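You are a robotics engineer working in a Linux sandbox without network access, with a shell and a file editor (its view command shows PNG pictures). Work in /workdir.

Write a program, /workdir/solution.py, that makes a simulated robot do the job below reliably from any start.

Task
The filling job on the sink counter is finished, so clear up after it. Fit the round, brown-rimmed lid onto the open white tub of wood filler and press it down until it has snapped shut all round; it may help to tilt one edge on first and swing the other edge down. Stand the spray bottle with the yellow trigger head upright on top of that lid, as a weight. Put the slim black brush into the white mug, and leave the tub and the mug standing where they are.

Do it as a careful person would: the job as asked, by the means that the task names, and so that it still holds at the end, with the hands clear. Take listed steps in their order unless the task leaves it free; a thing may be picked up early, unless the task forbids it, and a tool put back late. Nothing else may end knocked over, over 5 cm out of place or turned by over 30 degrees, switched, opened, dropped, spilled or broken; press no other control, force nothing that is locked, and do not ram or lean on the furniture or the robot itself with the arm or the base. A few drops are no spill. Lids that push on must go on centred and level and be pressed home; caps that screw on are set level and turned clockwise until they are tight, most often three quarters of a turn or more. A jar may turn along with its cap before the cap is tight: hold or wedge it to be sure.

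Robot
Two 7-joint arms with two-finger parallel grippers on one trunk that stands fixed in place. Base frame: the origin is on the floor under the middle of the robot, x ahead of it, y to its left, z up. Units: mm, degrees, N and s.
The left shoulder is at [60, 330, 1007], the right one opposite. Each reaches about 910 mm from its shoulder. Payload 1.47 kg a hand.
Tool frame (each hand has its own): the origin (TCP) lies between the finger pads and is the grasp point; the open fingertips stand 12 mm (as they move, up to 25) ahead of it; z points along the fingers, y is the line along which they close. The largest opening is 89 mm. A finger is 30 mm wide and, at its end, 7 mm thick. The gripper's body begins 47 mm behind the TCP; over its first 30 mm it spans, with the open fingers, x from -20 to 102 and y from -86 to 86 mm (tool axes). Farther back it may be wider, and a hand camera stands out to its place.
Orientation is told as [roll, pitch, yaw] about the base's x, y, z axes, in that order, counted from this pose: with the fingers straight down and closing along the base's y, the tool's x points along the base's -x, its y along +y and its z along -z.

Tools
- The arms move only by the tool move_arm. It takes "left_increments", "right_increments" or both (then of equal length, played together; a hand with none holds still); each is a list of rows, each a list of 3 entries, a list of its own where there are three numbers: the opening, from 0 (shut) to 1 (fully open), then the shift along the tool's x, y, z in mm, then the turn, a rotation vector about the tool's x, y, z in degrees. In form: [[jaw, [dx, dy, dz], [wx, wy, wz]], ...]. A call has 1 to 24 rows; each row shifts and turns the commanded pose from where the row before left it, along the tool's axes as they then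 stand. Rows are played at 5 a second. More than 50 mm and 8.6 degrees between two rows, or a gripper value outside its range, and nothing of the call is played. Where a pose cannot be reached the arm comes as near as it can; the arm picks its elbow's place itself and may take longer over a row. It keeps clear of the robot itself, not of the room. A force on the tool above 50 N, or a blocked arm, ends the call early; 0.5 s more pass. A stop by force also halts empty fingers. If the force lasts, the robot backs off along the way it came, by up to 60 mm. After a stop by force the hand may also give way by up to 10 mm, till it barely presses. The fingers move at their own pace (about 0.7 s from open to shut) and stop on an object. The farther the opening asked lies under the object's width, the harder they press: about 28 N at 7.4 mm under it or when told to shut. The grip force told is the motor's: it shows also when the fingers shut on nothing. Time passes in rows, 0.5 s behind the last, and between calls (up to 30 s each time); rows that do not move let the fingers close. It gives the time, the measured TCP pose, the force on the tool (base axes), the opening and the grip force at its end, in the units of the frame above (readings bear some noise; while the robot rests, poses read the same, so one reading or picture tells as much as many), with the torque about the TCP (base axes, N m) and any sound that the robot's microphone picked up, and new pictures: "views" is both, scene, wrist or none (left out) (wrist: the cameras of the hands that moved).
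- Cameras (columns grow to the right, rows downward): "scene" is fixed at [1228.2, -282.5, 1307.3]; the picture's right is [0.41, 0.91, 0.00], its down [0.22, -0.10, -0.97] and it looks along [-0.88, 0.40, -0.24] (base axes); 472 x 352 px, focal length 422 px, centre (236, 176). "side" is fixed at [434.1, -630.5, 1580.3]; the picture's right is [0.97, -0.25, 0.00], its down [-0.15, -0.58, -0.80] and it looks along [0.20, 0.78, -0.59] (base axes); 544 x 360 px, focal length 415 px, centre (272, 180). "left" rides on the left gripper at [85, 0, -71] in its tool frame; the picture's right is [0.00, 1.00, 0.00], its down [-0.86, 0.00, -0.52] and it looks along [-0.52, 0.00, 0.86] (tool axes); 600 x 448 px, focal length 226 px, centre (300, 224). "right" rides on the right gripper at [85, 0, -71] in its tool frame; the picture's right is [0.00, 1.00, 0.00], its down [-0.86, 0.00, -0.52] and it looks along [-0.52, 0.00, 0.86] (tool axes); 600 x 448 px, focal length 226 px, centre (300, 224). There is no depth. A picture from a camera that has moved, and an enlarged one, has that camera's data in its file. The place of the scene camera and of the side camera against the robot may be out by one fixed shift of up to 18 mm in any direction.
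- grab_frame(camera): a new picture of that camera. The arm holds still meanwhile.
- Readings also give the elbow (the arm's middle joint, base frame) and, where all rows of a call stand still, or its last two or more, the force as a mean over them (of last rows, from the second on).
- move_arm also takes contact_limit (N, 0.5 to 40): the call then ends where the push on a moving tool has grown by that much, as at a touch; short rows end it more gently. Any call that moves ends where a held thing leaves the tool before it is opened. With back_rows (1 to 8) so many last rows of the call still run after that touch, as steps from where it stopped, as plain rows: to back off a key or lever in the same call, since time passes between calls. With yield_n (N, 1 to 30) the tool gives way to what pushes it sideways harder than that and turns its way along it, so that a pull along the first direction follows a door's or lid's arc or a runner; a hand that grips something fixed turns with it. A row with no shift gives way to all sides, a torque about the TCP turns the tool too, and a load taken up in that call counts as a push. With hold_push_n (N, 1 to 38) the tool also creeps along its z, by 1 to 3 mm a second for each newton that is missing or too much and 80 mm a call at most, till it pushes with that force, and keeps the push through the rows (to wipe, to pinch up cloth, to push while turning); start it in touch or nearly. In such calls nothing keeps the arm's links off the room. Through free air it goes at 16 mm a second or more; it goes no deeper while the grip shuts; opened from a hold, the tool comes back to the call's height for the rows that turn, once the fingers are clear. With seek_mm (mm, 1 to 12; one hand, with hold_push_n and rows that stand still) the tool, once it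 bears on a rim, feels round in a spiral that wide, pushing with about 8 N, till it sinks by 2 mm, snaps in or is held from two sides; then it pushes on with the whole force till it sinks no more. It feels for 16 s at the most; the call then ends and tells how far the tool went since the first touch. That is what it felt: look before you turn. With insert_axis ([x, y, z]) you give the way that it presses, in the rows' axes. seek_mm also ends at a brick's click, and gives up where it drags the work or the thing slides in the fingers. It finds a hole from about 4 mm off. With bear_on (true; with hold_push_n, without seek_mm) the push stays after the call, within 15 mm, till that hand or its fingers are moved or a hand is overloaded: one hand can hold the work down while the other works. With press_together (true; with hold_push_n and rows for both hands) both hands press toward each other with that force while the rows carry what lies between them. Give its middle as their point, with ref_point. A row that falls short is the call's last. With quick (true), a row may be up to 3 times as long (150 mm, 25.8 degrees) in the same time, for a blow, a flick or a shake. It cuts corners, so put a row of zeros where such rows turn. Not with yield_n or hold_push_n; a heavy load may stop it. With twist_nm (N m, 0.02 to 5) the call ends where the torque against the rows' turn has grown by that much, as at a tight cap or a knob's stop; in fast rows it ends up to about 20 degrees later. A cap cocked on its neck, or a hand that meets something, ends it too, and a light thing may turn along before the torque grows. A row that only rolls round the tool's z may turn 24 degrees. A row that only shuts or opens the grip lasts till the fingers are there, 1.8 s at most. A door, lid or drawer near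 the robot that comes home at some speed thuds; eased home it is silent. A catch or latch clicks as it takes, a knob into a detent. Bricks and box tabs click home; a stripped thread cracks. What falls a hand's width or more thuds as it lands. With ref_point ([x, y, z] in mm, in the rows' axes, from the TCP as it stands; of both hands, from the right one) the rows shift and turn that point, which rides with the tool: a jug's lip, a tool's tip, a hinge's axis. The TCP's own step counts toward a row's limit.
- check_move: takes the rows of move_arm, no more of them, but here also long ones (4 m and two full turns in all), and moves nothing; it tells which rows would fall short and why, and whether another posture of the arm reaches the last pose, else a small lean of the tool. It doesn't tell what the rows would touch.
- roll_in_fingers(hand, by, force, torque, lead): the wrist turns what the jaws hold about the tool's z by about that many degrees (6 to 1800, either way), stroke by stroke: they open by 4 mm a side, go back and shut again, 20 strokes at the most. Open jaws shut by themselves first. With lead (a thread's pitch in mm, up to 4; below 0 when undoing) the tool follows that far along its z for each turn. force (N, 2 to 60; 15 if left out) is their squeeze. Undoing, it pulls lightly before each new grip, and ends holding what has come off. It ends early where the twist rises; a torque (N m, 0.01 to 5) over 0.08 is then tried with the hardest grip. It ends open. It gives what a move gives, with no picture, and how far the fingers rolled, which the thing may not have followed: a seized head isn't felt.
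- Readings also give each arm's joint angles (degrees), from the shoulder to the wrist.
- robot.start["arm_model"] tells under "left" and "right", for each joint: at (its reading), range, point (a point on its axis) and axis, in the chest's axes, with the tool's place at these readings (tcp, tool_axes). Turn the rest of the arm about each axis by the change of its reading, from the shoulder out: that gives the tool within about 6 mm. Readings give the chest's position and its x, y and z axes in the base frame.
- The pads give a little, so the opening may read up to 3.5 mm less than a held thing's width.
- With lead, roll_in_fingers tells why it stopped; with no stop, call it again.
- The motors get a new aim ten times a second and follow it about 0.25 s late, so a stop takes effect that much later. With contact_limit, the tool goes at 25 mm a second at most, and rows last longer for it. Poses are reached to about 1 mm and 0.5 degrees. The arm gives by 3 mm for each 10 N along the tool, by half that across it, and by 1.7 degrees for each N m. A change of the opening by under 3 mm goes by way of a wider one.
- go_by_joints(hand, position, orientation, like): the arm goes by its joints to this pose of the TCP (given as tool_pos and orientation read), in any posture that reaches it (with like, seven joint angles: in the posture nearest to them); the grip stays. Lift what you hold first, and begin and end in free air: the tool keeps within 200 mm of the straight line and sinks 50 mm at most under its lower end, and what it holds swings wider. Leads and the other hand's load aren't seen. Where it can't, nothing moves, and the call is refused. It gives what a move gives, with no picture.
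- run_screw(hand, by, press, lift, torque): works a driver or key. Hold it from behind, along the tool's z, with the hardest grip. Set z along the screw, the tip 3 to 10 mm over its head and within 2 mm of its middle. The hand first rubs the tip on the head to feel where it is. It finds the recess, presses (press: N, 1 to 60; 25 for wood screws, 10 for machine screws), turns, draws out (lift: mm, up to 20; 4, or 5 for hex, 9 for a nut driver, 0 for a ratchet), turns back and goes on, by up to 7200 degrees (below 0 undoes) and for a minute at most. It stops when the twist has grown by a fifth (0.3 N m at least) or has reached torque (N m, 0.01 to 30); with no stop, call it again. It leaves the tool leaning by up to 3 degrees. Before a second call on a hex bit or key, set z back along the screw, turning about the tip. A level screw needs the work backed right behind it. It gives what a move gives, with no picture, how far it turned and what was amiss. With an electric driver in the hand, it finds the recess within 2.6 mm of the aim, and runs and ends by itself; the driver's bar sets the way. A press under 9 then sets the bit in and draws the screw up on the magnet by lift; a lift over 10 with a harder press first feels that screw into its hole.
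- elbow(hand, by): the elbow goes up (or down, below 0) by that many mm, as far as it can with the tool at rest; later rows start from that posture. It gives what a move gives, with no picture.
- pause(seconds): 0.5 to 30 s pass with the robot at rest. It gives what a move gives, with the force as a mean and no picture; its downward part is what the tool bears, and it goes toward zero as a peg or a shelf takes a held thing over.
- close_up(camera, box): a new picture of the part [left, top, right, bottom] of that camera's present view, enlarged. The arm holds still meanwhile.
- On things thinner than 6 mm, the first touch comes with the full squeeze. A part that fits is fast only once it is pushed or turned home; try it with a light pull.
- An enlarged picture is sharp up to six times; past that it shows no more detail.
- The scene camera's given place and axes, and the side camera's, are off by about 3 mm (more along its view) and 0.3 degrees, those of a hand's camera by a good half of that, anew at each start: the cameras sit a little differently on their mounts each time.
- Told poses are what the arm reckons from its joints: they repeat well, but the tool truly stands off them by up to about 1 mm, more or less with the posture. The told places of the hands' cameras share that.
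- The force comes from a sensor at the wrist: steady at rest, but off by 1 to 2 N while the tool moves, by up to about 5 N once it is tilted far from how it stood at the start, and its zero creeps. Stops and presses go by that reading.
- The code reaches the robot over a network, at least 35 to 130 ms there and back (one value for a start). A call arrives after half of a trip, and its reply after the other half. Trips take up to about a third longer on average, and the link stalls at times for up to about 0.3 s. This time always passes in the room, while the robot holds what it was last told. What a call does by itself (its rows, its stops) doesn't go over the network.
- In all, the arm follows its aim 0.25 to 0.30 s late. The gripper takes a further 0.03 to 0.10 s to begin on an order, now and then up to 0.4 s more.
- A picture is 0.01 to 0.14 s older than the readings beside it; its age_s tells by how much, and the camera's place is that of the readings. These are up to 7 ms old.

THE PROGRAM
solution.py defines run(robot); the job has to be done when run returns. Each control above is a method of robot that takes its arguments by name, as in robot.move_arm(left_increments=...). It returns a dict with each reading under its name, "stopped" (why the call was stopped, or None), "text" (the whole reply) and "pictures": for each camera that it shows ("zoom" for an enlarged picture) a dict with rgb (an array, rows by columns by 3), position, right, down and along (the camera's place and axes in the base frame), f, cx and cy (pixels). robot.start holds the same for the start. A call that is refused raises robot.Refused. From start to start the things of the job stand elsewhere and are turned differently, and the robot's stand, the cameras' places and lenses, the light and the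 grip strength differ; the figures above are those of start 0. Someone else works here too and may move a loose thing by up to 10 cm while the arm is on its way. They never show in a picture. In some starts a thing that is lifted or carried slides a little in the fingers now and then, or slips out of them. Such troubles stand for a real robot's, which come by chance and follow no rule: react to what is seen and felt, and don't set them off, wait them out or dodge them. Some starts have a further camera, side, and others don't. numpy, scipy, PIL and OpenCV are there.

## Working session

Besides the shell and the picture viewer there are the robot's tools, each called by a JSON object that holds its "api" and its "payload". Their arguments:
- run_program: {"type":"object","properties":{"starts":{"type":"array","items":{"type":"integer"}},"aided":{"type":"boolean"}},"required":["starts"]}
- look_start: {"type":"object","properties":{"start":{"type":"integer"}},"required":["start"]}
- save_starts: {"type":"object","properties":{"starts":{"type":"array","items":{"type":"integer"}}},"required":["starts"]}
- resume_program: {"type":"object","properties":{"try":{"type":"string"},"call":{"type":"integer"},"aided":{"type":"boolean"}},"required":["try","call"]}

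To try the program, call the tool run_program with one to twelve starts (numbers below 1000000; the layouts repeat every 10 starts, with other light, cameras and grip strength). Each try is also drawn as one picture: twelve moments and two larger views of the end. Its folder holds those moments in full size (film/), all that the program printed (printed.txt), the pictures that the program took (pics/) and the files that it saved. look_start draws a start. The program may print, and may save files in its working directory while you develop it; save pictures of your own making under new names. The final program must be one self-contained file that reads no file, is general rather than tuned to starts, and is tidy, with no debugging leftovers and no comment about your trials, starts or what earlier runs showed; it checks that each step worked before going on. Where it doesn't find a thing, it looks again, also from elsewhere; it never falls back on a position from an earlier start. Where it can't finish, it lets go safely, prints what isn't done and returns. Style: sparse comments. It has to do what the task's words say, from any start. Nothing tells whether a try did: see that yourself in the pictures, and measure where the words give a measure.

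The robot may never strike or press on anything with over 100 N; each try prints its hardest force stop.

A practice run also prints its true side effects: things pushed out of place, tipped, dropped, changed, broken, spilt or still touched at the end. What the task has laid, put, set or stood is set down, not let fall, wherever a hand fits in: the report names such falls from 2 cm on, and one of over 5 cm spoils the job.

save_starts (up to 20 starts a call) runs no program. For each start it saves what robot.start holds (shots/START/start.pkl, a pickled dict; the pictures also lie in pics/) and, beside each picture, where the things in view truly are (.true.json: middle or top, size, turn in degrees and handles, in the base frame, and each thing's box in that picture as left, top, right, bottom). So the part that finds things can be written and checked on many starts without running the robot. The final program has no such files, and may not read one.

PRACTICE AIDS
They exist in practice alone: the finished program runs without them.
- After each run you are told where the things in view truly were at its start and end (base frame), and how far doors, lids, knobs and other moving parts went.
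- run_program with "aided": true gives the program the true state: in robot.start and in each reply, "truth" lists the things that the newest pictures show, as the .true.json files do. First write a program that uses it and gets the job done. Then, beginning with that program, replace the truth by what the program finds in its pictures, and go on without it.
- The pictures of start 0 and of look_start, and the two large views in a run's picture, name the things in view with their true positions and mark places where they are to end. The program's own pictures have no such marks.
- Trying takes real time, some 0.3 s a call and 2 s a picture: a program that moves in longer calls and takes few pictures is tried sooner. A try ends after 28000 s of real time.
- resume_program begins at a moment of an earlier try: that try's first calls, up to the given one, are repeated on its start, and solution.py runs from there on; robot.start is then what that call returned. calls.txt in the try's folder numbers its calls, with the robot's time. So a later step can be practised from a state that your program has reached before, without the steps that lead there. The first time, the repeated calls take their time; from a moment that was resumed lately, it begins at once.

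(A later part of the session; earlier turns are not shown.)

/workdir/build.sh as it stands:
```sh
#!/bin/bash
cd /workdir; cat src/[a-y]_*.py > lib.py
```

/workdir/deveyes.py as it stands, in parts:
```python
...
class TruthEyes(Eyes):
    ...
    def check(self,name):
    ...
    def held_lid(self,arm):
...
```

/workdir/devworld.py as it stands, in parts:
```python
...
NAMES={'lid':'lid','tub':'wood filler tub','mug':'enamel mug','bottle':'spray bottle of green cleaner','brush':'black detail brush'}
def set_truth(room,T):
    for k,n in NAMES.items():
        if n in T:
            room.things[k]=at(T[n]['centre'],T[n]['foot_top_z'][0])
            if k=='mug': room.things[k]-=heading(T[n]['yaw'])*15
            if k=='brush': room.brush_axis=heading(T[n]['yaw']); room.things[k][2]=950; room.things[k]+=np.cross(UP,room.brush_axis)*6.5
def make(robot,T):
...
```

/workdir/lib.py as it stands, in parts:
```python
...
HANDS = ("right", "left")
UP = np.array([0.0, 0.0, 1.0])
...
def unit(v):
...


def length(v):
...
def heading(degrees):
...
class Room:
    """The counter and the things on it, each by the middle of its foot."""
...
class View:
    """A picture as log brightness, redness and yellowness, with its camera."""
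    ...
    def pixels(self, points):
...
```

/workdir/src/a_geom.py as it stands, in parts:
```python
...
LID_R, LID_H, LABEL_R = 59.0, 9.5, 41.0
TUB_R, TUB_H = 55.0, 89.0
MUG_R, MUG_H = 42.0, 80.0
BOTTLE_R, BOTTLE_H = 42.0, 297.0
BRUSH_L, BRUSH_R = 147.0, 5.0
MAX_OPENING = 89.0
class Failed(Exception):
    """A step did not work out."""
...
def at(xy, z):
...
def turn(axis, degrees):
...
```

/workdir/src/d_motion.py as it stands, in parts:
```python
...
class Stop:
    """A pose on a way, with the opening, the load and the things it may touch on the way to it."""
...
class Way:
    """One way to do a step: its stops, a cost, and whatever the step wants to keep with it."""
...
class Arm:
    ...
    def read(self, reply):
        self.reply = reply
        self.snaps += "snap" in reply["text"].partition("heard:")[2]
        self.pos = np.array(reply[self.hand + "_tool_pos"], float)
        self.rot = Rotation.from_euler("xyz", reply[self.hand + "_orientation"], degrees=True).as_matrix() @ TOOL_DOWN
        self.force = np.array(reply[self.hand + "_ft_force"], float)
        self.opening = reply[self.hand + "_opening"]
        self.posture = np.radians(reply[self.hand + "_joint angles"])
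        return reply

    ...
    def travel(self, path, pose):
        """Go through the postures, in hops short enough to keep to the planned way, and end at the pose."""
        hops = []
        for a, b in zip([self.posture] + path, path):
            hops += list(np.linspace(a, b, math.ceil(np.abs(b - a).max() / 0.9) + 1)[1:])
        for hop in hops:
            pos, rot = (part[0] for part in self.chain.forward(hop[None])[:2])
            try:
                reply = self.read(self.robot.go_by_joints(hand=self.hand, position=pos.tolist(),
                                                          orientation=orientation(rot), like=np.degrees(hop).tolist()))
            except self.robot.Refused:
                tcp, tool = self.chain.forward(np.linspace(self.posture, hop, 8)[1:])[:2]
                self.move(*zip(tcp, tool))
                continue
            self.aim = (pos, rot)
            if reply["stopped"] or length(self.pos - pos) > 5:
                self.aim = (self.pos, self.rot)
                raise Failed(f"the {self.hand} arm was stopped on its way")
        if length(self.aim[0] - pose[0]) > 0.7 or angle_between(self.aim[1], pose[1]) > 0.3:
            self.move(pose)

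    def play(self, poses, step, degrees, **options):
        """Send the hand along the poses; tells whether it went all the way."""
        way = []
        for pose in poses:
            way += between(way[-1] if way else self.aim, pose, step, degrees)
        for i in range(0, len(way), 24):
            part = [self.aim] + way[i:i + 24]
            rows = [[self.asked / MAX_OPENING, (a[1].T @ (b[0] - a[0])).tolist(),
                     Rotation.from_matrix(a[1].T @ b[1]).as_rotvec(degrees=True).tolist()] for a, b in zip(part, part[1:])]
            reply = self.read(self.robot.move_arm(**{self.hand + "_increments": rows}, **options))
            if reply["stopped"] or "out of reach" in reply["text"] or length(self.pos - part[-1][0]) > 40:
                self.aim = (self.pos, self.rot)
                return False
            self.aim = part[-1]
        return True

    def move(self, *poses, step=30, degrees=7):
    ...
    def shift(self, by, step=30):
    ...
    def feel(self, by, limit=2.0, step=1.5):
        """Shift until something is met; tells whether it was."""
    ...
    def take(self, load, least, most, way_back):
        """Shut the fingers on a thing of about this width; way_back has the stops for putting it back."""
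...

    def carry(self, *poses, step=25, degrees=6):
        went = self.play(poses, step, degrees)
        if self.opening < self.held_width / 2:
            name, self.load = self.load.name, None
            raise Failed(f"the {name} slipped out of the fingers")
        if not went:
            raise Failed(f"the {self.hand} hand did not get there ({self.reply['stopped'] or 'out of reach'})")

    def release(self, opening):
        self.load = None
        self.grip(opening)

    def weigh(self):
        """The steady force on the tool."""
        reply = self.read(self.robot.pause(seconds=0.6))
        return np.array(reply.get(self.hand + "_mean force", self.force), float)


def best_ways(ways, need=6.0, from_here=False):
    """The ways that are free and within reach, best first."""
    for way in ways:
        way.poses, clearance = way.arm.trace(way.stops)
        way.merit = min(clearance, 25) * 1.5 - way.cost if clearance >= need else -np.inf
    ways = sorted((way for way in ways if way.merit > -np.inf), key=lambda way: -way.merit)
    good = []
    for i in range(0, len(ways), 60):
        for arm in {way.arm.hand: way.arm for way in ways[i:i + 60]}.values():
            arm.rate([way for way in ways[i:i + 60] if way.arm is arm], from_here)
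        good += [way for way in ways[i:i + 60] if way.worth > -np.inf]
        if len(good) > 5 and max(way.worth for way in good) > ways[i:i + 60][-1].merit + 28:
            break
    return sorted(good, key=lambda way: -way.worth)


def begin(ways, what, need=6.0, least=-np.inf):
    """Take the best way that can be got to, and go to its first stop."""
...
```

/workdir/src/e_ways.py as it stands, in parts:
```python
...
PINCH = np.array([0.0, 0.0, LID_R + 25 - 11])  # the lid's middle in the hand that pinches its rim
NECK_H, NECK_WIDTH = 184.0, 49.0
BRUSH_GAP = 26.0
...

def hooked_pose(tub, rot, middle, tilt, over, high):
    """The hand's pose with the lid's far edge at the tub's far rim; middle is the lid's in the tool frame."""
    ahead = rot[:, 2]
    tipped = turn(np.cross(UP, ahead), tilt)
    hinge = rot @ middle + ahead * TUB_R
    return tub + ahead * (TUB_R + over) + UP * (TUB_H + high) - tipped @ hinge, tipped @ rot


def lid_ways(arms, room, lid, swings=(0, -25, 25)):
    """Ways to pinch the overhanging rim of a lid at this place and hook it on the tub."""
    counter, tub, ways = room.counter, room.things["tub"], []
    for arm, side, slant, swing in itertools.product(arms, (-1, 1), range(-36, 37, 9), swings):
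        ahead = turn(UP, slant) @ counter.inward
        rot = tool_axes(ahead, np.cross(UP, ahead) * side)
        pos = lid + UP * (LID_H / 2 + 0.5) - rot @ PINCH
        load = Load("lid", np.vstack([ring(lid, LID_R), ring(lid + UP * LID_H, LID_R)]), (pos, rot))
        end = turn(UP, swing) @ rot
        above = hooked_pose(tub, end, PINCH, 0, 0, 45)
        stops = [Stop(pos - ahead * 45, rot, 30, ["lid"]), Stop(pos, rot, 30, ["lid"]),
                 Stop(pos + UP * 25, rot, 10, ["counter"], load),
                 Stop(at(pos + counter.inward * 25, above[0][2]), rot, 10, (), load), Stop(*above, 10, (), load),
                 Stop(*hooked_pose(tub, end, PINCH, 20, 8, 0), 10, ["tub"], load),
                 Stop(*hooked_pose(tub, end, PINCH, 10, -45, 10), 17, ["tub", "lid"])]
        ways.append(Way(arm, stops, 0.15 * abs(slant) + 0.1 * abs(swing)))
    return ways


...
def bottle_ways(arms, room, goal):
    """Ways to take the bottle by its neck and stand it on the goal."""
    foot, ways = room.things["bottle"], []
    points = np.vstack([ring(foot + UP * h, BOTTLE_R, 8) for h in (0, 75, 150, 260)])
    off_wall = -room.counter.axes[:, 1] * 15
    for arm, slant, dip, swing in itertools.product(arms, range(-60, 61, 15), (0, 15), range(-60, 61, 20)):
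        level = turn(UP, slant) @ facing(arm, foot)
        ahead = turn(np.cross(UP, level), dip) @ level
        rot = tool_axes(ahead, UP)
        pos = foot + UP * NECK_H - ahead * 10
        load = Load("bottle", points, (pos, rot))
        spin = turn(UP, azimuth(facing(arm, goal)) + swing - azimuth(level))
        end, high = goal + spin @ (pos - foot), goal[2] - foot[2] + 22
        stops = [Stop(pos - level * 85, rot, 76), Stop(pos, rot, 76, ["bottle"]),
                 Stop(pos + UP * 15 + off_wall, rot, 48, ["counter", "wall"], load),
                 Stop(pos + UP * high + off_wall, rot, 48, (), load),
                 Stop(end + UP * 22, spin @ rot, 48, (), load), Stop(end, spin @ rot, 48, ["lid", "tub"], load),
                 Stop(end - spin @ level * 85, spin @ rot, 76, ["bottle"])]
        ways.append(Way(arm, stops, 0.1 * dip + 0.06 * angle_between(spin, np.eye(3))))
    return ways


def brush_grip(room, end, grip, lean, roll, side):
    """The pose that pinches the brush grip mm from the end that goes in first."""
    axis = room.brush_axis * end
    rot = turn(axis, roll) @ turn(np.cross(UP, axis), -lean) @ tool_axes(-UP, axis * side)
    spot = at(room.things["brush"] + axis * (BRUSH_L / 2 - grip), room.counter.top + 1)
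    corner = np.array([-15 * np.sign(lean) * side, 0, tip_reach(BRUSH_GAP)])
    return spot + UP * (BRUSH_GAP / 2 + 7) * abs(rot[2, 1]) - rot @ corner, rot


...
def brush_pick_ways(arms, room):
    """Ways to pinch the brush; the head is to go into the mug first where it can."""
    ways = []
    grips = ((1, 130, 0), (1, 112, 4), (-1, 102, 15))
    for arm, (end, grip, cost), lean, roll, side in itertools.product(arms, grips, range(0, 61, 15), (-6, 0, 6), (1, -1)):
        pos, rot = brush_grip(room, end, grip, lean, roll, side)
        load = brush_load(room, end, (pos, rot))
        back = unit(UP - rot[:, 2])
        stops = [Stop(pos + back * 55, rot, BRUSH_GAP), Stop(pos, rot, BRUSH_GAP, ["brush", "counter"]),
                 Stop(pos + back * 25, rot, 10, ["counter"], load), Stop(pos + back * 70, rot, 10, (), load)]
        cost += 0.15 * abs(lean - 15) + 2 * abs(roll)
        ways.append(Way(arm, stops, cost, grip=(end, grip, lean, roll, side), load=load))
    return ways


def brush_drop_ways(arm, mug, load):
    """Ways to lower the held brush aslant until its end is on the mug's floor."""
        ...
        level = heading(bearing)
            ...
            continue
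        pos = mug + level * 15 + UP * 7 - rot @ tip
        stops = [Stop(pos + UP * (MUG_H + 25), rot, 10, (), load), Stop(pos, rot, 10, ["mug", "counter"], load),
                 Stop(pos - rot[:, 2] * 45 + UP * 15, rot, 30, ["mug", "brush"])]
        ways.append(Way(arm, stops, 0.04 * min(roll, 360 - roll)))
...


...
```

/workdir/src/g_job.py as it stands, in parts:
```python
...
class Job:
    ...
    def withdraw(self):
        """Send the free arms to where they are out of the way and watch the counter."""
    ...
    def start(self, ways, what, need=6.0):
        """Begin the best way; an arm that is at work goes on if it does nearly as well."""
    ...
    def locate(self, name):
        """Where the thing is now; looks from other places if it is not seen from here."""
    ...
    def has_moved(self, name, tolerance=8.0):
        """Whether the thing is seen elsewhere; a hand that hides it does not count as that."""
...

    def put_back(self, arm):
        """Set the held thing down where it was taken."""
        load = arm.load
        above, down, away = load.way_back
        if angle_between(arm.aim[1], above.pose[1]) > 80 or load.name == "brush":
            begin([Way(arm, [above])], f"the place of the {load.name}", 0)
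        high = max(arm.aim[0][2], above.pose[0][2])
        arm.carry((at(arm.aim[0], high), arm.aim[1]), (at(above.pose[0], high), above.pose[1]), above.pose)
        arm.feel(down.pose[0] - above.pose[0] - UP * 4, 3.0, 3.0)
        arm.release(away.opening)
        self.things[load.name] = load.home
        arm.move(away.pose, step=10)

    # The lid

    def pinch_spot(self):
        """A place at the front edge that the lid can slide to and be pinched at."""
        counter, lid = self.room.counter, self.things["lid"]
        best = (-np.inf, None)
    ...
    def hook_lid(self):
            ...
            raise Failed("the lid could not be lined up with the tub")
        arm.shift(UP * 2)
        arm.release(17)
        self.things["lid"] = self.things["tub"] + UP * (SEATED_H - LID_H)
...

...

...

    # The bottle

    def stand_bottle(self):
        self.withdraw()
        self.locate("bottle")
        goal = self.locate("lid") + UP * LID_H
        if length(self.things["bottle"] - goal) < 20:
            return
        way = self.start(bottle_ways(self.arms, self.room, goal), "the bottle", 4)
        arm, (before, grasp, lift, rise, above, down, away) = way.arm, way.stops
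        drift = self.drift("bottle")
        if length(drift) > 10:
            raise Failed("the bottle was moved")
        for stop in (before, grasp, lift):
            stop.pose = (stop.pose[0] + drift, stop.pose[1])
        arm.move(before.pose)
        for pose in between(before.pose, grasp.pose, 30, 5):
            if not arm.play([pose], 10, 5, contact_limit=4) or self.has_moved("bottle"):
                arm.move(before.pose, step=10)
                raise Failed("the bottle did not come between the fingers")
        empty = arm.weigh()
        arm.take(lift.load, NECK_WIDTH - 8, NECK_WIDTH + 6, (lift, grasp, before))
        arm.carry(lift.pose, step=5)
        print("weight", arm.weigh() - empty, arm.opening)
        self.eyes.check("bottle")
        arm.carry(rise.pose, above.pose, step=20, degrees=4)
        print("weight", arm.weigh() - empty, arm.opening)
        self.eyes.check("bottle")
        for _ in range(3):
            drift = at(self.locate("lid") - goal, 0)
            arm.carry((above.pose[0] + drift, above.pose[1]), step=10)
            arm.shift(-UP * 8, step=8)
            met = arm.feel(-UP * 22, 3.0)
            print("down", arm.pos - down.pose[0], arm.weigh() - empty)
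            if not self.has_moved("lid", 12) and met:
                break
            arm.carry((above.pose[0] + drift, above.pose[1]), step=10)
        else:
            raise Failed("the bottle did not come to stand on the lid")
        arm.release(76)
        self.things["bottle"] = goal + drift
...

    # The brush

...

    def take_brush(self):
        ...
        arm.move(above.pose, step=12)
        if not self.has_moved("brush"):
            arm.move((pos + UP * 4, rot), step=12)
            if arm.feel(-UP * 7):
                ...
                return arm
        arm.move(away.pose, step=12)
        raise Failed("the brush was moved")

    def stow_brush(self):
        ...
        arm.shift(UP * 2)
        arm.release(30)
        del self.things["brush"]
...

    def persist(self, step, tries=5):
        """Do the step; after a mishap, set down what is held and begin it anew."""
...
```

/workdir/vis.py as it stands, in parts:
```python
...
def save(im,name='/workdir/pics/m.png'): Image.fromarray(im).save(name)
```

{"api": "resume_program", "payload": {"try": "023_start4", "call": 200, "aided": true}}

```text
start 4: the program ran to its end; ended at 206 s after 43 calls; force stops 0; side effects: spray bottle is still touched; spray trigger is still touched; picture: runs/024_start4/film.png
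truly, at the start (base frame, mm): wood filler tub middle [420.0, -569.0, 990.0], turned -90.0 degrees; spray bottle of green cleaner middle [615.0, -320.0, 1064.0], turned -90.0 degrees; lid middle [260.0, -559.0, 950.0], turned -90.0 degrees; black detail brush middle [438.0, -374.0, 949.0], turned 101.0 degrees; enamel mug middle [560.0, -524.0, 985.0], turned -90.0 degrees; spray head middle [615.0, -313.0, 1100.0], turned -90.0 degrees; spray trigger middle [615.0, -291.0, 1196.0], turned to -0.0 degrees (shut 0.0, open 18.0)
truly, at the end (base frame, mm): wood filler tub middle [413.0, -573.0, 990.0], turned -83.0 degrees; spray bottle of green cleaner middle [439.0, -525.0, 1152.0], turned -127.0 degrees; lid middle [413.0, -573.0, 1033.0], turned -109.0 degrees; black detail brush middle [438.0, -374.0, 949.0], turned 101.0 degrees; enamel mug middle [560.0, -524.0, 985.0], turned -90.0 degrees; spray head middle [438.0, -532.0, 1188.0], turned -127.0 degrees; spray trigger middle [433.0, -550.0, 1284.0], turned to -0.0 degrees (shut 0.0, open 18.0); swing spout middle [520.0, -878.0, 1069.0], turned to 0.0 degrees (shut -35.0, open 70.0); hot tap middle [599.0, -851.0, 999.0], turned to 0.0 degrees (shut 0.0, open 85.0)
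truly, parts that move: spray trigger turns from 0 (shut) to 18 (open) degrees: -0 at the start, -0 to -0 on the way, -0 at the end; swing spout turns from -35 (shut) to 70 (open) degrees: 0 at the start, 0 to 0 on the way, 0 at the end; hot tap turns from 0 (shut) to 85 (open) degrees: 0 at the start, 0 to 0 on the way, 0 at the end; cold tap turns from 0 (shut) to 85 (open) degrees: 0 at the start, 0 to 0 on the way, 0 at the end
7 1193.2] 48.1 [-0.1  0.9 -6.2] [-0.22, -0.01, -0.06] None (array([-93.9, -25.5, -20.6]), 19, [973.0, 1226.0])
3 190.5 [ 592.4 -312.5 1210.6] 47.7 [ 0.4  0.5 -6.4] [-0.34, -0.06, -0.09] None (array([-94.6, -23. , -18.7]), 19, [990.0, 1243.0])
4 191.4 [ 592.3 -312.8 1227.8] 47.7 [-0.2  0.2 -6.4] [-0.34, -0.06, -0.01] None (array([-94.8, -23.2, -18.9]), 19, [1006.0, 1260.0])
5 192.3 [ 592.5 -312.9 1244.7] 47.7 [ 0.5 -0.5 -6.2] [-0.35, -0.05, -0.01] None (array([-94.7, -23.1, -19.1]), 19, [1023.0, 1277.0])
6 193.3 [ 581.3 -328.9 1244.5] 47.7 [ 0.2 -0.3 -6. ] [-0.32, -0.01, -0.01] None (array([-94.5, -23.2, -18.9]), 20, [1023.0, 1276.0])
7 194.3 [ 570.1 -344.7 1244.5] 47.7 [-0.1 -0.3 -5.9] [-0.31, 0.01, 0.03] None (array([-94.7, -22.4, -19.1]), 20, [1023.0, 1276.0])
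8 195.3 [ 558.  -361.8 1244.8] 47.7 [ 0.3 -0.3 -5.9] [-0.32, 0.02, -0.03] None (array([-94.8, -23.6, -19.1]), 19, [1024.0, 1277.0])
9 196.2 [ 547.1 -377.2 1244.5] 47.7 [ 0.3  0.3 -6. ] [-0.29, 0.03, -0.05] None (array([-94.5, -22. , -18.4]), 20, [1023.0, 1276.0])
10 197.1 [ 535.8 -394.2 1244.3] 47.7 [ 0.1  0.4 -6.3] [-0.32, 0.02, -0.05] None (array([-94.5, -22.5, -19.1]), 20, [1023.0, 1276.0])
11 198.0 [ 524.6 -409.8 1244.6] 47.7 [ 0.2  0.6 -5.9] [-0.29, 0.04, -0.07] None (array([-94.9, -22.5, -18.5]), 20, [1024.0, 1277.0])
12 199.0 [ 513.6 -427.1 1244.9] 47.7 [ 0.2 -0.1 -5.9] [-0.3, 0.05, -0.04] None (array([-95.3, -22.6, -18.9]), 20, [1024.0, 1277.0])
13 200.0 [ 501.9 -443.2 1244.4] 47.7 [ 0.3 -0.1 -6. ] [-0.29, 0.07, -0.05] None (array([-94.7, -23. , -19.2]), 20, [1023.0, 1276.0])
14 200.9 [ 491.3 -459.1 1244.9] 47.7 [ 0.7  0.5 -6.2] [-0.32, 0.05, -0.13] None (array([-95.3, -23. , -19.3]), 20, [1024.0, 1277.0])
15 201.7 [ 479.9 -474.6 1245.2] 47.7 [ 0.1  0.7 -6. ] [-0.29, 0.07, -0.07] None (array([-94.6, -22.6, -19.6]), 20, [1024.0, 1277.0])
16 202.6 [ 469.  -491.7 1243.8] 47.7 [ 0.3  0.2 -6.1] [-0.32, 0.08, -0.07] None (array([-94.3, -22.5, -19.9]), 20, [1023.0, 1276.0])
17 203.4 [ 456.9 -508.  1244. ] 47.7 [-0.1  0.5 -5.9] [-0.28, 0.08, -0.03] None (array([-94.4, -22.8, -19.8]), 20, [1023.0, 1276.0])
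18 204.3 [ 446.1 -523.9 1244.7] 47.7 [ 0.3  0.4 -5.9] [-0.28, 0.09, -0.08] None (array([-95.2, -22.3, -19. ]), 20, [1024.0, 1277.0])
19 205.3 [ 435.1 -540.4 1244.2] 47.7 [ 0.6  0.5 -5.9] [-0.21, 0.07, -0.09] None (array([-94.7, -22.2, -19. ]), 20, [1024.0, 1277.0])
20 206.2 [ 423.8 -556.6 1244.6] 47.7 [ 0.5  1.1 -6.3] [-0.13, -0.05, -0.03] None (array([-93.4, -21.9, -24.5]), 23, [1023.0, 1280.0])
```

```bash
cd /workdir && head -4 runs/024_start4/printed.txt; ls runs/024_start4/pics | head; python - <<'EOF'
from showlook import *
import glob
fs=sorted(glob.glob('runs/024_start4/pics/*.png'))
ims=[np.array(Image.open(f).convert('RGB').resize((472,352))) for f in fs[-21:-15]]
Image.fromarray(np.vstack([np.hstack(ims[:3]),np.hstack(ims[3:6])])).save('pics/m2.png')
EOF
python showlook.py runs/023_start4/look_028.pkl runs/023_start4/look_029.pkl runs/023_start4/look_030.pkl
```

```text
0 187.8 [ 592.5 -312.8 1160.4] 48.8 [ 0.3  0.2 -6.2] [-0.01, -0.01, -0.05] None (array([-68.4,   1.2,  10.3]), 1, [973.0, 1212.0])
1 188.8 [ 592.4 -313.  1177.3] 48.8 [ 0.4 -0.5 -6.3] [-0.03, -0.03, -0.01] None (array([-68.3,   0.9,  10.2]), 1, [989.0, 1229.0])
2 189.7 [ 592.4 -312.7 1193.2] 48.1 [-0.1  0.9 -6.2] [-0.22, -0.01, -0.06] None (array([-93.9, -25.5, -20.6]), 19, [973.0, 1226.0])
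3 190.5 [ 592.4 -312.5 1210.6] 47.7 [ 0.4  0.5 -6.4] [-0.34, -0.06, -0.09] None (array([-94.6, -23. , -18.7]), 19, [990.0, 1243.0])
227_zoom.json
227_zoom.png
230_zoom.json
230_zoom.png
232_zoom.json
232_zoom.png
234_zoom.json
234_zoom.png
236_zoom.json
236_zoom.png
```

View /workdir/pics/m2.png

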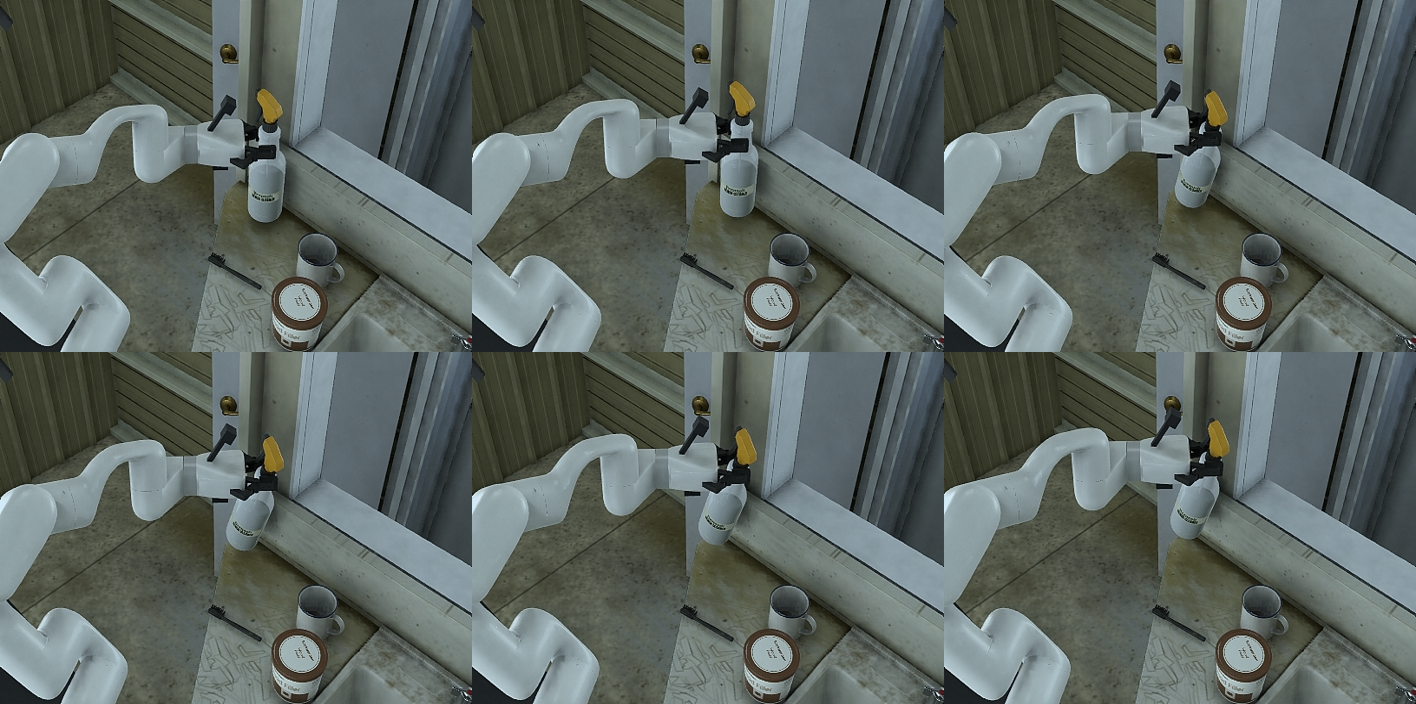

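View /workdir/pics/m.png

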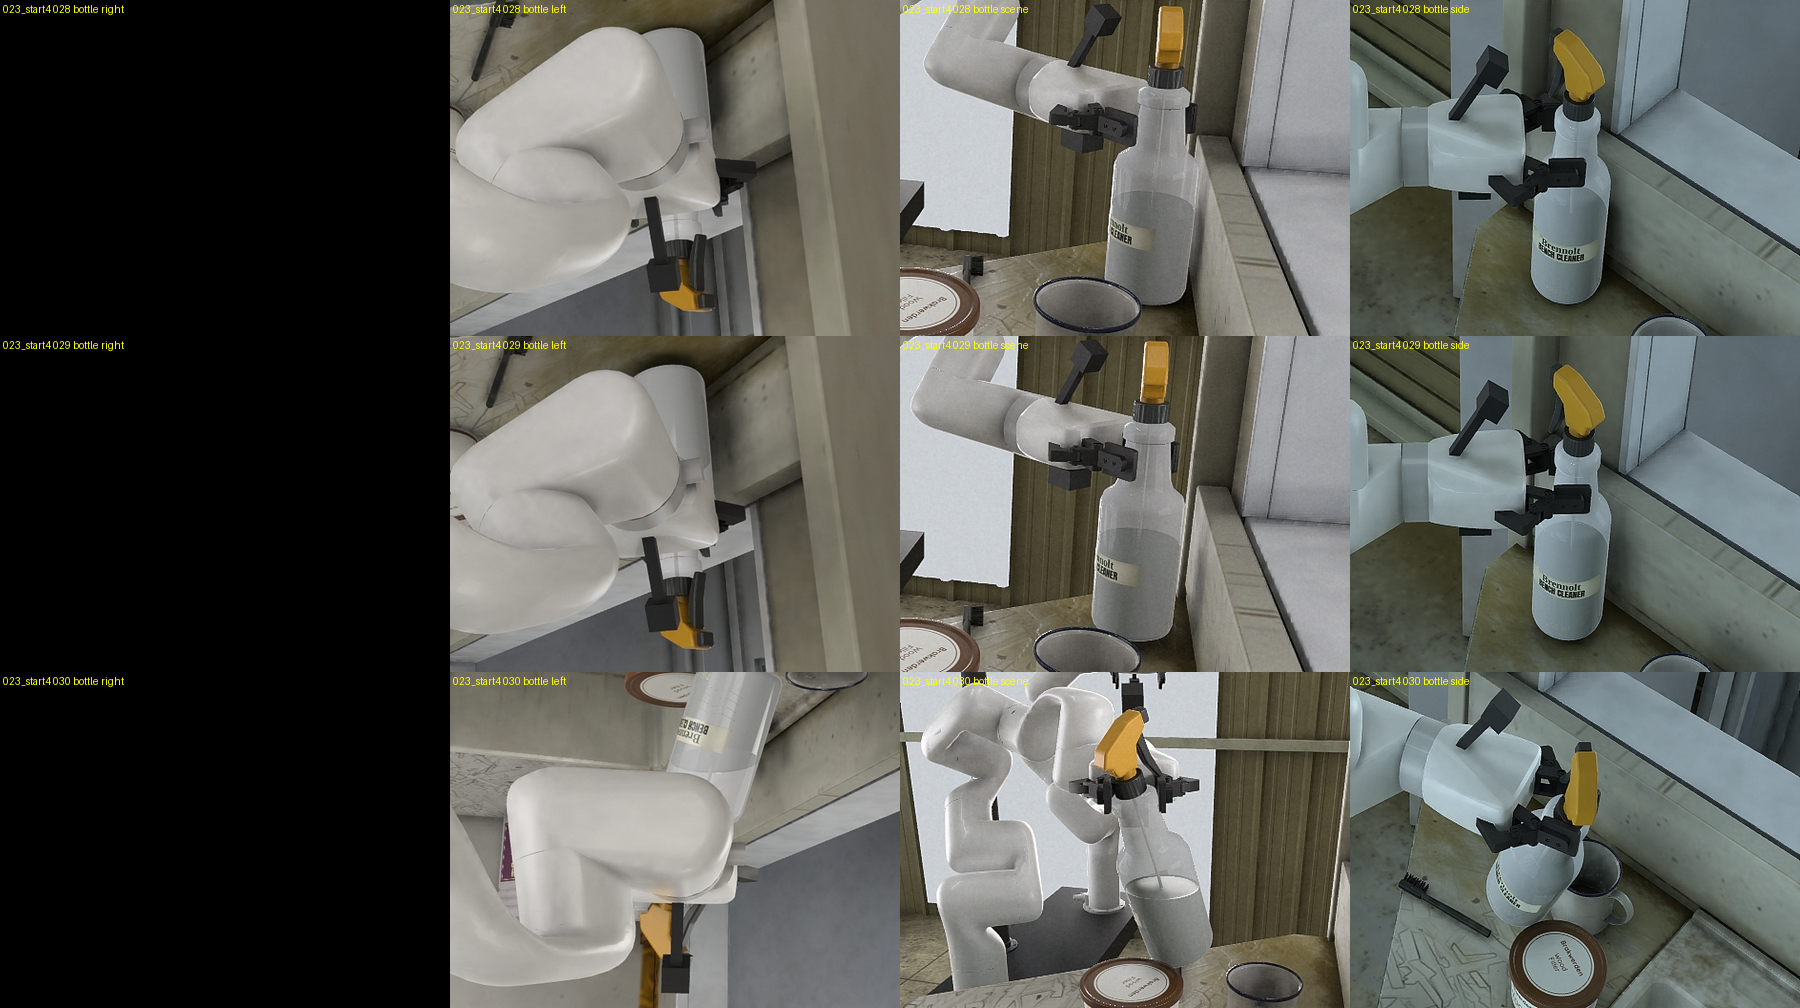

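```bash
cd /workdir && cat > dset.py <<'EOF'
import pickle,glob,cv2,numpy as np,functools
from devworld import *
RUNS=sorted(glob.glob('/workdir/runs/022_start[1235]')+glob.glob('/workdir/runs/023_start*')+glob.glob('/workdir/runs/015_start*'))
def load(f,decode=True):
    d=pickle.load(open(f,'rb'))
    if decode:
        for p in d['pics'].values(): p['rgb']=cv2.imdecode(p['rgb'],1)
    d['file']=f; return d
def looks(label,runs=None):
    for r in runs or RUNS:
        for f in sorted(glob.glob(r+'/look_*.pkl')):
            d=load(f,False)
            if d['label']==label: yield f
def true_foot(d,name):
    t=d['truth'].get(NAMES[name])
    if not t: return None
    r=Room(); set_truth(r,{NAMES[name]:t}); p=r.things[name]
    if name=='lid': p[2]=t['centre'][2]-4.7
    return p
EOF
python - <<'EOF'
from dset import *
from PIL import Image
out=[]
for f in looks('brush'):
    d=load(f); t=d['truth'].get(NAMES['brush'])
    if not t or t['foot_top_z'][0]>950: continue
    c=true_foot(d,'brush')
    for h in HANDS:
        if h in d['pics'] and 40<length(d['arms'][h]['pos']-c)<110 and d['arms'][h]['pos'][2]>1005:
            v=View(d['pics'][h],False); ax=heading(t['yaw']); le=np.cross(UP,ax)
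            a,b=np.meshgrid(np.arange(-90,90,.3),np.arange(30,-36,-.3))
            P=c+a[...,None]*ax+b[...,None]*le
            w=(v.pixels(P)-.5).astype(np.float32); im=cv2.remap(d['pics'][h]['rgb'],w,None,cv2.INTER_LINEAR)
            im=(255*(im/255.)**.6).astype(np.uint8)
            for x in range(-80,81,10): im[:8 if x else 20,int((x+90)/.3)]=(255,0,0)
            for y in range(-30,30,10): im[int((30-y)/.3),:8 if y else 20]=(255,0,0)
            cv2.putText(im,f[14:26]+' el%.0f'%math.degrees(math.asin(unit(v.eye-c)[2])),(5,210),0,.5,(255,255,0)); out.append(im)
print(len(out)); out=out[:12]
Image.fromarray(np.vstack([np.hstack(out[i:i+3]) for i in range(0,len(out)//3*3,3)])).save('pics/m.png')
EOF
```

```text
13
```

View /workdir/pics/m.png

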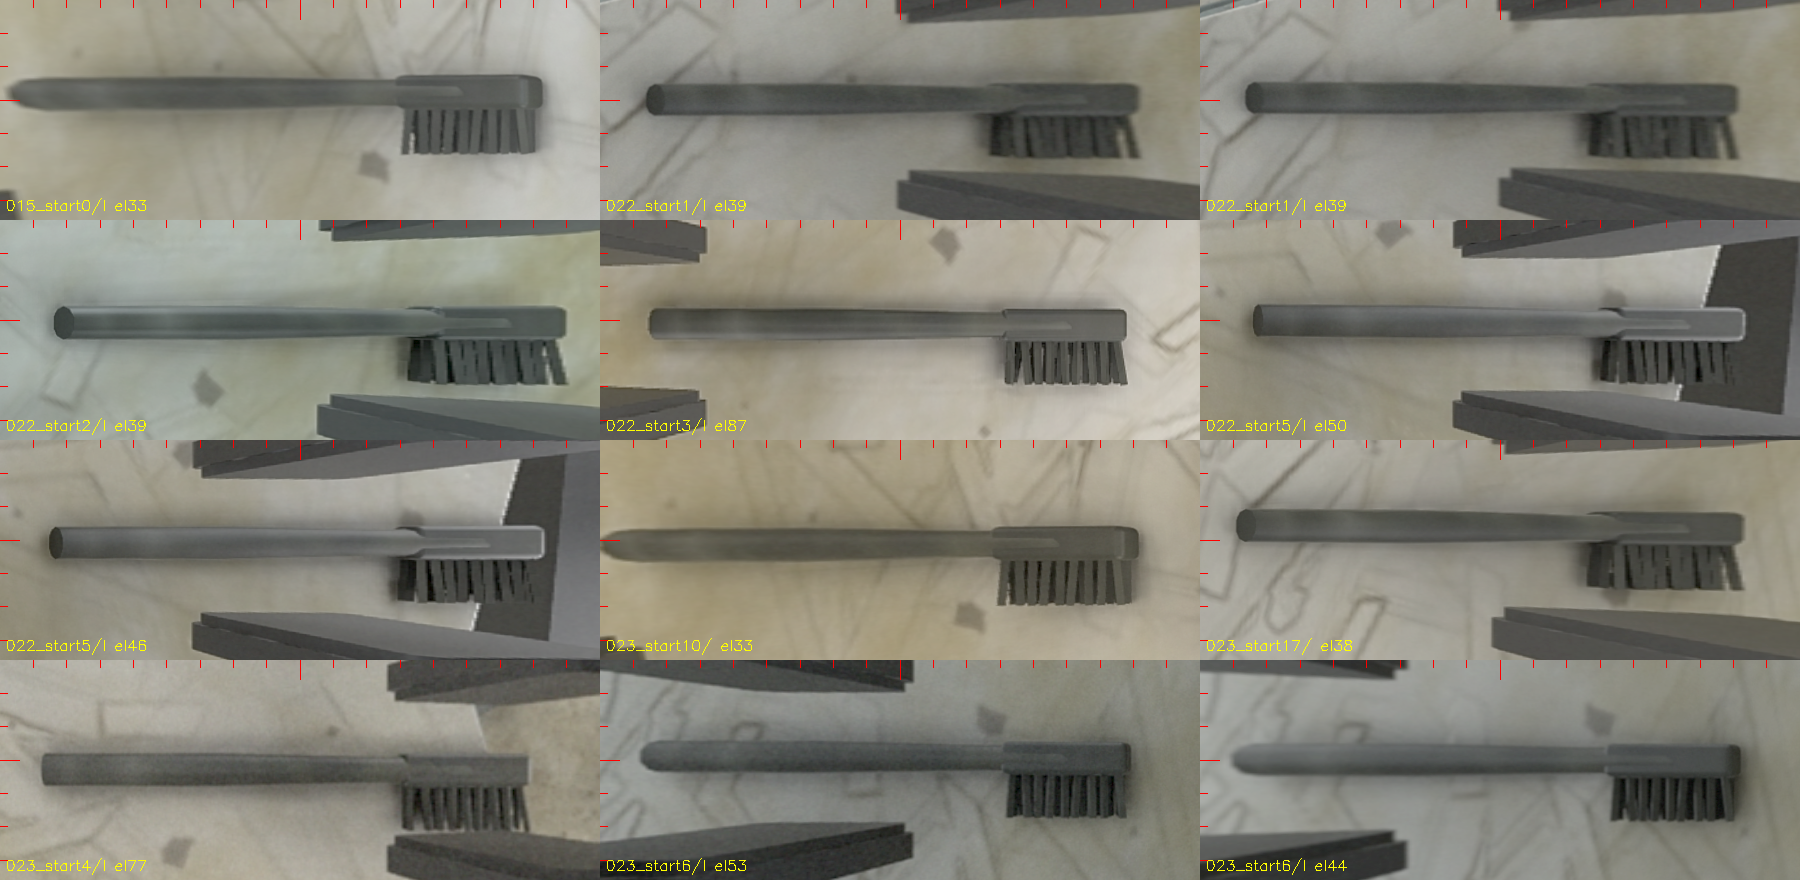

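```bash
cd /workdir && python - <<'EOF'
def edit(p,*pairs):
    s=open(p).read()
    for a,b in pairs:
        assert s.count(a)==1,(p,a,s.count(a))
        s=s.replace(a,b)
    open(p,'w').write(s)
def between(p,a,b,new):
    s=open(p).read(); i=s.index(a); j=s.index(b,i) if b else len(s)
    open(p,'w').write(s[:i]+new+s[j:])
edit('src/a_geom.py',("BRUSH_L, BRUSH_R = 147.0, 5.0","BRUSH_L, BRUSH_R, BRUSH_HEAD, BRISTLES = 145.0, 4.7, 38.0, 18.0"))
edit('devworld.py',("np.cross(UP,room.brush_axis)*6.5","np.cross(UP,room.brush_axis)*6.8-room.brush_axis*3.5"))
edit('src/d_motion.py',
('''            self.aim = (pos, rot)
            if reply["stopped"] or length(self.pos - pos) > 5:
                self.aim = (self.pos, self.rot)
                raise''','''            self.aim = (pos, rot)
            self.check_hold()
            if reply["stopped"] or length(self.pos - pos) > 5:
                self.aim = (self.pos, self.rot)
                raise'''),
('''            if reply["stopped"] or "out of reach" in''','''            self.check_hold()
            if reply["stopped"] or "out of reach" in'''),
('''        self.opening = reply[self.hand + "_opening"]
''','''        self.moment = np.array(reply[self.hand + "_moment"], float) * 1000
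        self.opening = reply[self.hand + "_opening"]
'''))
between('src/d_motion.py','    def carry(self','    def release(','''    def check_hold(self):
        if self.load and self.opening < self.held_width * 0.4:
            name, self.load, self.aim = self.load.name, None, (self.pos, self.rot)
            self.play([(self.pos + UP * 25 - self.rot[:, 2] * 25, self.rot)], 12, 5)
            raise Failed(f"the {name} slipped out of the fingers")

''')
between('src/d_motion.py','    def weigh(self)','\n\ndef best_ways','''    def weigh(self):
        """The steady force and moment on the tool, in its own axes."""
        self.read(self.robot.pause(seconds=0.6))
        self.check_hold()
        return np.array([self.force, self.moment]) @ self.rot
''')
between('src/e_ways.py','def hooked_pose','def lid_ways','''def hooked_pose(tub, rot, middle, droop, tilt, over, high):
    """The hand's pose with the lid tilted and its far edge at the tub's far rim.

    middle is where the lid's middle would be in the tool frame without its droop about the pinched rim.
    """
    ahead, across = rot[:, 2], np.cross(UP, rot[:, 2])
    rim = tub + ahead * (TUB_R + over) + UP * (TUB_H + high) - turn(across, tilt) @ ahead * (TUB_R + LID_R)
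    tipped = turn(across, max(tilt - droop, 0))
    return rim - tipped @ (rot @ middle - ahead * LID_R), tipped @ rot


''')
edit('src/e_ways.py',("PINCH, 0, 0, 45)","PINCH, 0, 0, 0, HOVER)"),("PINCH, 20, 8, 0)","PINCH, 0, 20, 12, 0)"),("PINCH, 10, -45, 10)","PINCH, 0, 10, -45, 10)"),
("NECK_H, NECK_WIDTH","HOVER = 55.0  # the lid's height over the tub while the two are lined up\nNECK_H, NECK_WIDTH"),
('goal[2] - foot[2] + 22','max(goal[2] - foot[2], 0) + 25'),('end + UP * 22','end + UP * 25'),('["counter", "wall"], load)','["counter", "wall", "lid", "tub"], load)'),
('''    """The pose that pinches the brush grip mm from the end that goes in first."""''','''    """The pose that pinches the brush no farther than grip mm from the end that goes in first."""'''),
('''axis * (BRUSH_L / 2 - grip), room''','''axis * (BRUSH_L / 2 - grip + 10 * math.tan(math.radians(lean))), room'''),
('-15 * np.sign(lean) * side','-15 * side'),
('((1, 130, 0), (1, 112, 4), (-1, 102, 15))','((1, 136, 0), (1, 118, 4), (-1, BRUSH_L - BRUSH_HEAD - 4, 15))'),
('''        pos = mug + level * 15 + UP * 7 - rot @ tip
        stops = [Stop(pos + UP * (MUG_H + 25), rot, 10, (), load),''','''        pos = mug + level * 14 + UP * 7 - rot @ tip
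        stops = [Stop(pos + UP * (MUG_H + 25) - level * 20, rot, 10, (), load),'''),
('UP * 15, rot, 30,','UP * 15, rot, 22,'))
s=open('src/g_job.py').read().replace("arm.carry(","arm.move("); open('src/g_job.py','w').write(s)
between('src/g_job.py','    def put_back','    # The lid','''    def put_back(self, arm):
        """Set the held thing down where it was taken."""
        load = arm.load
        above, down, away = load.way_back
        if load.name == "brush":
            begin([Way(arm, [above])], "the place of the brush", 0)
            arm.feel(down.pose[0] - above.pose[0] - UP * 4, 3.0, 3.0)
        else:
            rot = self.upright(arm, down.pose[1]) if load.name == "bottle" else down.pose[1]
            if length((arm.pos - above.pose[0])[:2]) > 20:
                arm.shift(UP * 35, step=12)
            arm.move((at(above.pose[0], max(arm.aim[0][2], above.pose[0][2])), rot), step=20, degrees=4)
            arm.feel(UP * (down.pose[0][2] - arm.aim[0][2] - 6), 3.0, 3.0)
        arm.release(away.opening)
        self.things[load.name] = load.home
        arm.shift(away.pose[0] - down.pose[0], step=10)

''')
between('src/g_job.py','        arm.move(rise.pose, above.pose)\n','        arm.shift(UP * 2)\n        arm.release(17)','''        arm.move(rise.pose, above.pose, step=20)

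        def hooked(tilt, over, high):
            return hooked_pose(self.things["tub"], above.pose[1], middle, droop, tilt, over, high)

        for _ in range(7):
            middle, droop = self.eyes.held_lid(arm)
            if middle is None:
                self.locate("tub")
                middle, droop = PINCH, 0
            elif length(hooked(0, 0, HOVER)[0] - arm.aim[0]) < 8:
                arm.move(hooked(20, 12, 20), step=10, degrees=4)
                arm.move(hooked(20, 12, -3), hooked(20, 7, -1), step=3)
                arm.move(hooked(20, -2, 0.5), step=1.5)
                arm.move(hooked(10, -1, 0.5), step=2, degrees=1.5)
                if self.eyes.lid_is_hooked(arm):
                    break
                arm.shift(UP * 35, step=10)
            arm.move(hooked(0, 0, HOVER), step=15, degrees=5)
        else:
            raise Failed("the lid could not be lined up with the tub")
''')
between('src/g_job.py','    # The bottle','    # The brush','''    # The bottle

    def swing(self, arm):
        """How far to the side the held bottle's weight hangs from where it should."""
        force, moment = (arm.weigh() - arm.load.tare) @ arm.rot.T
        if force[2] > -3:
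            return np.zeros(3), False
        return at(np.cross(force, moment) / (force @ force) - arm.rot[:, 2] * NECK_AHEAD, 0), True

    def upright(self, arm, rot):
        """The hand's axes, turned about the vertical as near as rot, with which the held bottle hangs plumb."""
        swing, _ = self.swing(arm)
        if length(swing) < 20:
            return rot
        swing = rot @ arm.rot.T @ swing
        return turn(np.cross(UP, swing), min(25, math.degrees(length(swing) / 170))) @ rot

    def bear(self, arm, pose):
        """Carry the bottle to the pose, and feel on the way whether it still hangs as it was taken."""
        for part in between(arm.aim, pose, 100, 40):
            arm.move(part, step=20, degrees=4)
            swing, borne = self.swing(arm)
            print("swing", swing, borne, arm.opening)
            if not borne or length(swing) > 20 or arm.opening < arm.held_width - 7:
                raise Failed("the bottle has slid in the fingers")

    def take_bottle(self, goal):
        way = self.start(bottle_ways(self.arms, self.room, goal), "the bottle", 4)
        arm, (before, grasp, lift, rise, *_) = way.arm, way.stops
        drift = self.drift("bottle")
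        if length(drift) > 10:
            raise Failed("the bottle was moved")
        for stop in (before, grasp, lift, rise):
            stop.pose = (stop.pose[0] + drift, stop.pose[1])
        arm.move(before.pose)
        for pose in between(before.pose, grasp.pose, 30, 5):
            if not arm.play([pose], 10, 5, contact_limit=4) or self.has_moved("bottle"):
                arm.move(before.pose, step=10)
                raise Failed("the bottle did not come between the fingers")
        lift.load.tare = arm.weigh()
        arm.take(lift.load, NECK_WIDTH - 8, NECK_WIDTH + 6, (lift, grasp, before))
        arm.move(lift.pose, step=5)
        self.bear(arm, rise.pose)
        return way

    def stand_bottle(self):
        self.withdraw()
        goal = self.locate("lid") + UP * LID_H
        if length(self.locate("bottle") - goal) < 12:
            return
        way = self.take_bottle(goal)
        arm, (*_, above, down, away) = way.arm, way.stops
        for _ in range(3):
            drift = at(self.things["lid"] - goal, 0)
            self.bear(arm, (above.pose[0] + drift, above.pose[1]))
            self.eyes.check("bottle")
            if self.has_moved("lid"):
                continue
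            if arm.feel(-UP * 33, 3.0) and not self.has_moved("lid", 12):
                break
            arm.move((above.pose[0] + drift, above.pose[1]), step=10)
        else:
            raise Failed("the bottle did not come to stand on the lid")
        print("down", arm.pos - down.pose[0])
        arm.release(76)
        self.things["bottle"] = goal + drift
        arm.shift(away.pose[0] - down.pose[0], step=12)
        self.withdraw()
        if length(self.locate("lid") + UP * LID_H - self.locate("bottle")) > 12:
            raise Failed("the bottle does not stand on the middle of the lid")

''')
edit('src/e_ways.py',("NECK_H, NECK_WIDTH = 184.0, 49.0","NECK_H, NECK_WIDTH, NECK_AHEAD = 184.0, 49.0, 10.0"),("- ahead * 10\n","- ahead * NECK_AHEAD\n"))
edit('src/g_job.py',('''            if not self.has_moved("brush"):
                print(''','''            if arm.pos[2] < pos[2] + 4 and not self.has_moved("brush"):
                print('''),("arm.release(30)","arm.release(22)"),('''        arm.move(away.pose, step=12)
        raise Failed("the brush was moved")''','''        arm.move(away.pose, step=12)
        raise Failed("the brush did not come between the fingers")'''))
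between('src/g_job.py','    def persist',None,'''    def recover(self):
        """Set down what is held and bring the arms back."""
        for _ in range(3):
            try:
                for arm in self.arms:
                    if arm.load:
                        self.put_back(arm)
                return self.withdraw()
            except Failed as trouble:
                print(trouble)

    def persist(self, step, tries=6):
        """Do the step; after a mishap, begin it anew."""
        for _ in range(tries):
            try:
                step()
                return True
            except Failed as trouble:
                print(trouble)
                self.recover()
        return False
''')
EOF
./build.sh; python -c "import lib"; python - <<'EOF'
import sys; sys.path.insert(0,'/workdir')
from dset import *
import subprocess
fs=list(looks('pair')); print(len(fs))
from PIL import Image,ImageDraw
sel=[]
for r in RUNS:
    p=list(looks('pair',[r])); sel.append(p[1])
ims=[]
for f in sel[:12]:
    d=load(f); p=list(d['pics'].values())[0]; im=Image.fromarray(p['rgb']).resize((450,336),Image.LANCZOS); ImageDraw.Draw(im).text((3,3),f[14:]+' tilt %d f%.0f'%(d['truth']['lid']['tilt'],p['f']),fill=(255,255,0)); ims.append(np.array(im))
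Image.fromarray(np.vstack([np.hstack(ims[i:i+4]) for i in (0,4,8)])).save('/workdir/pics/m.png')
EOF
```

```text
56
```

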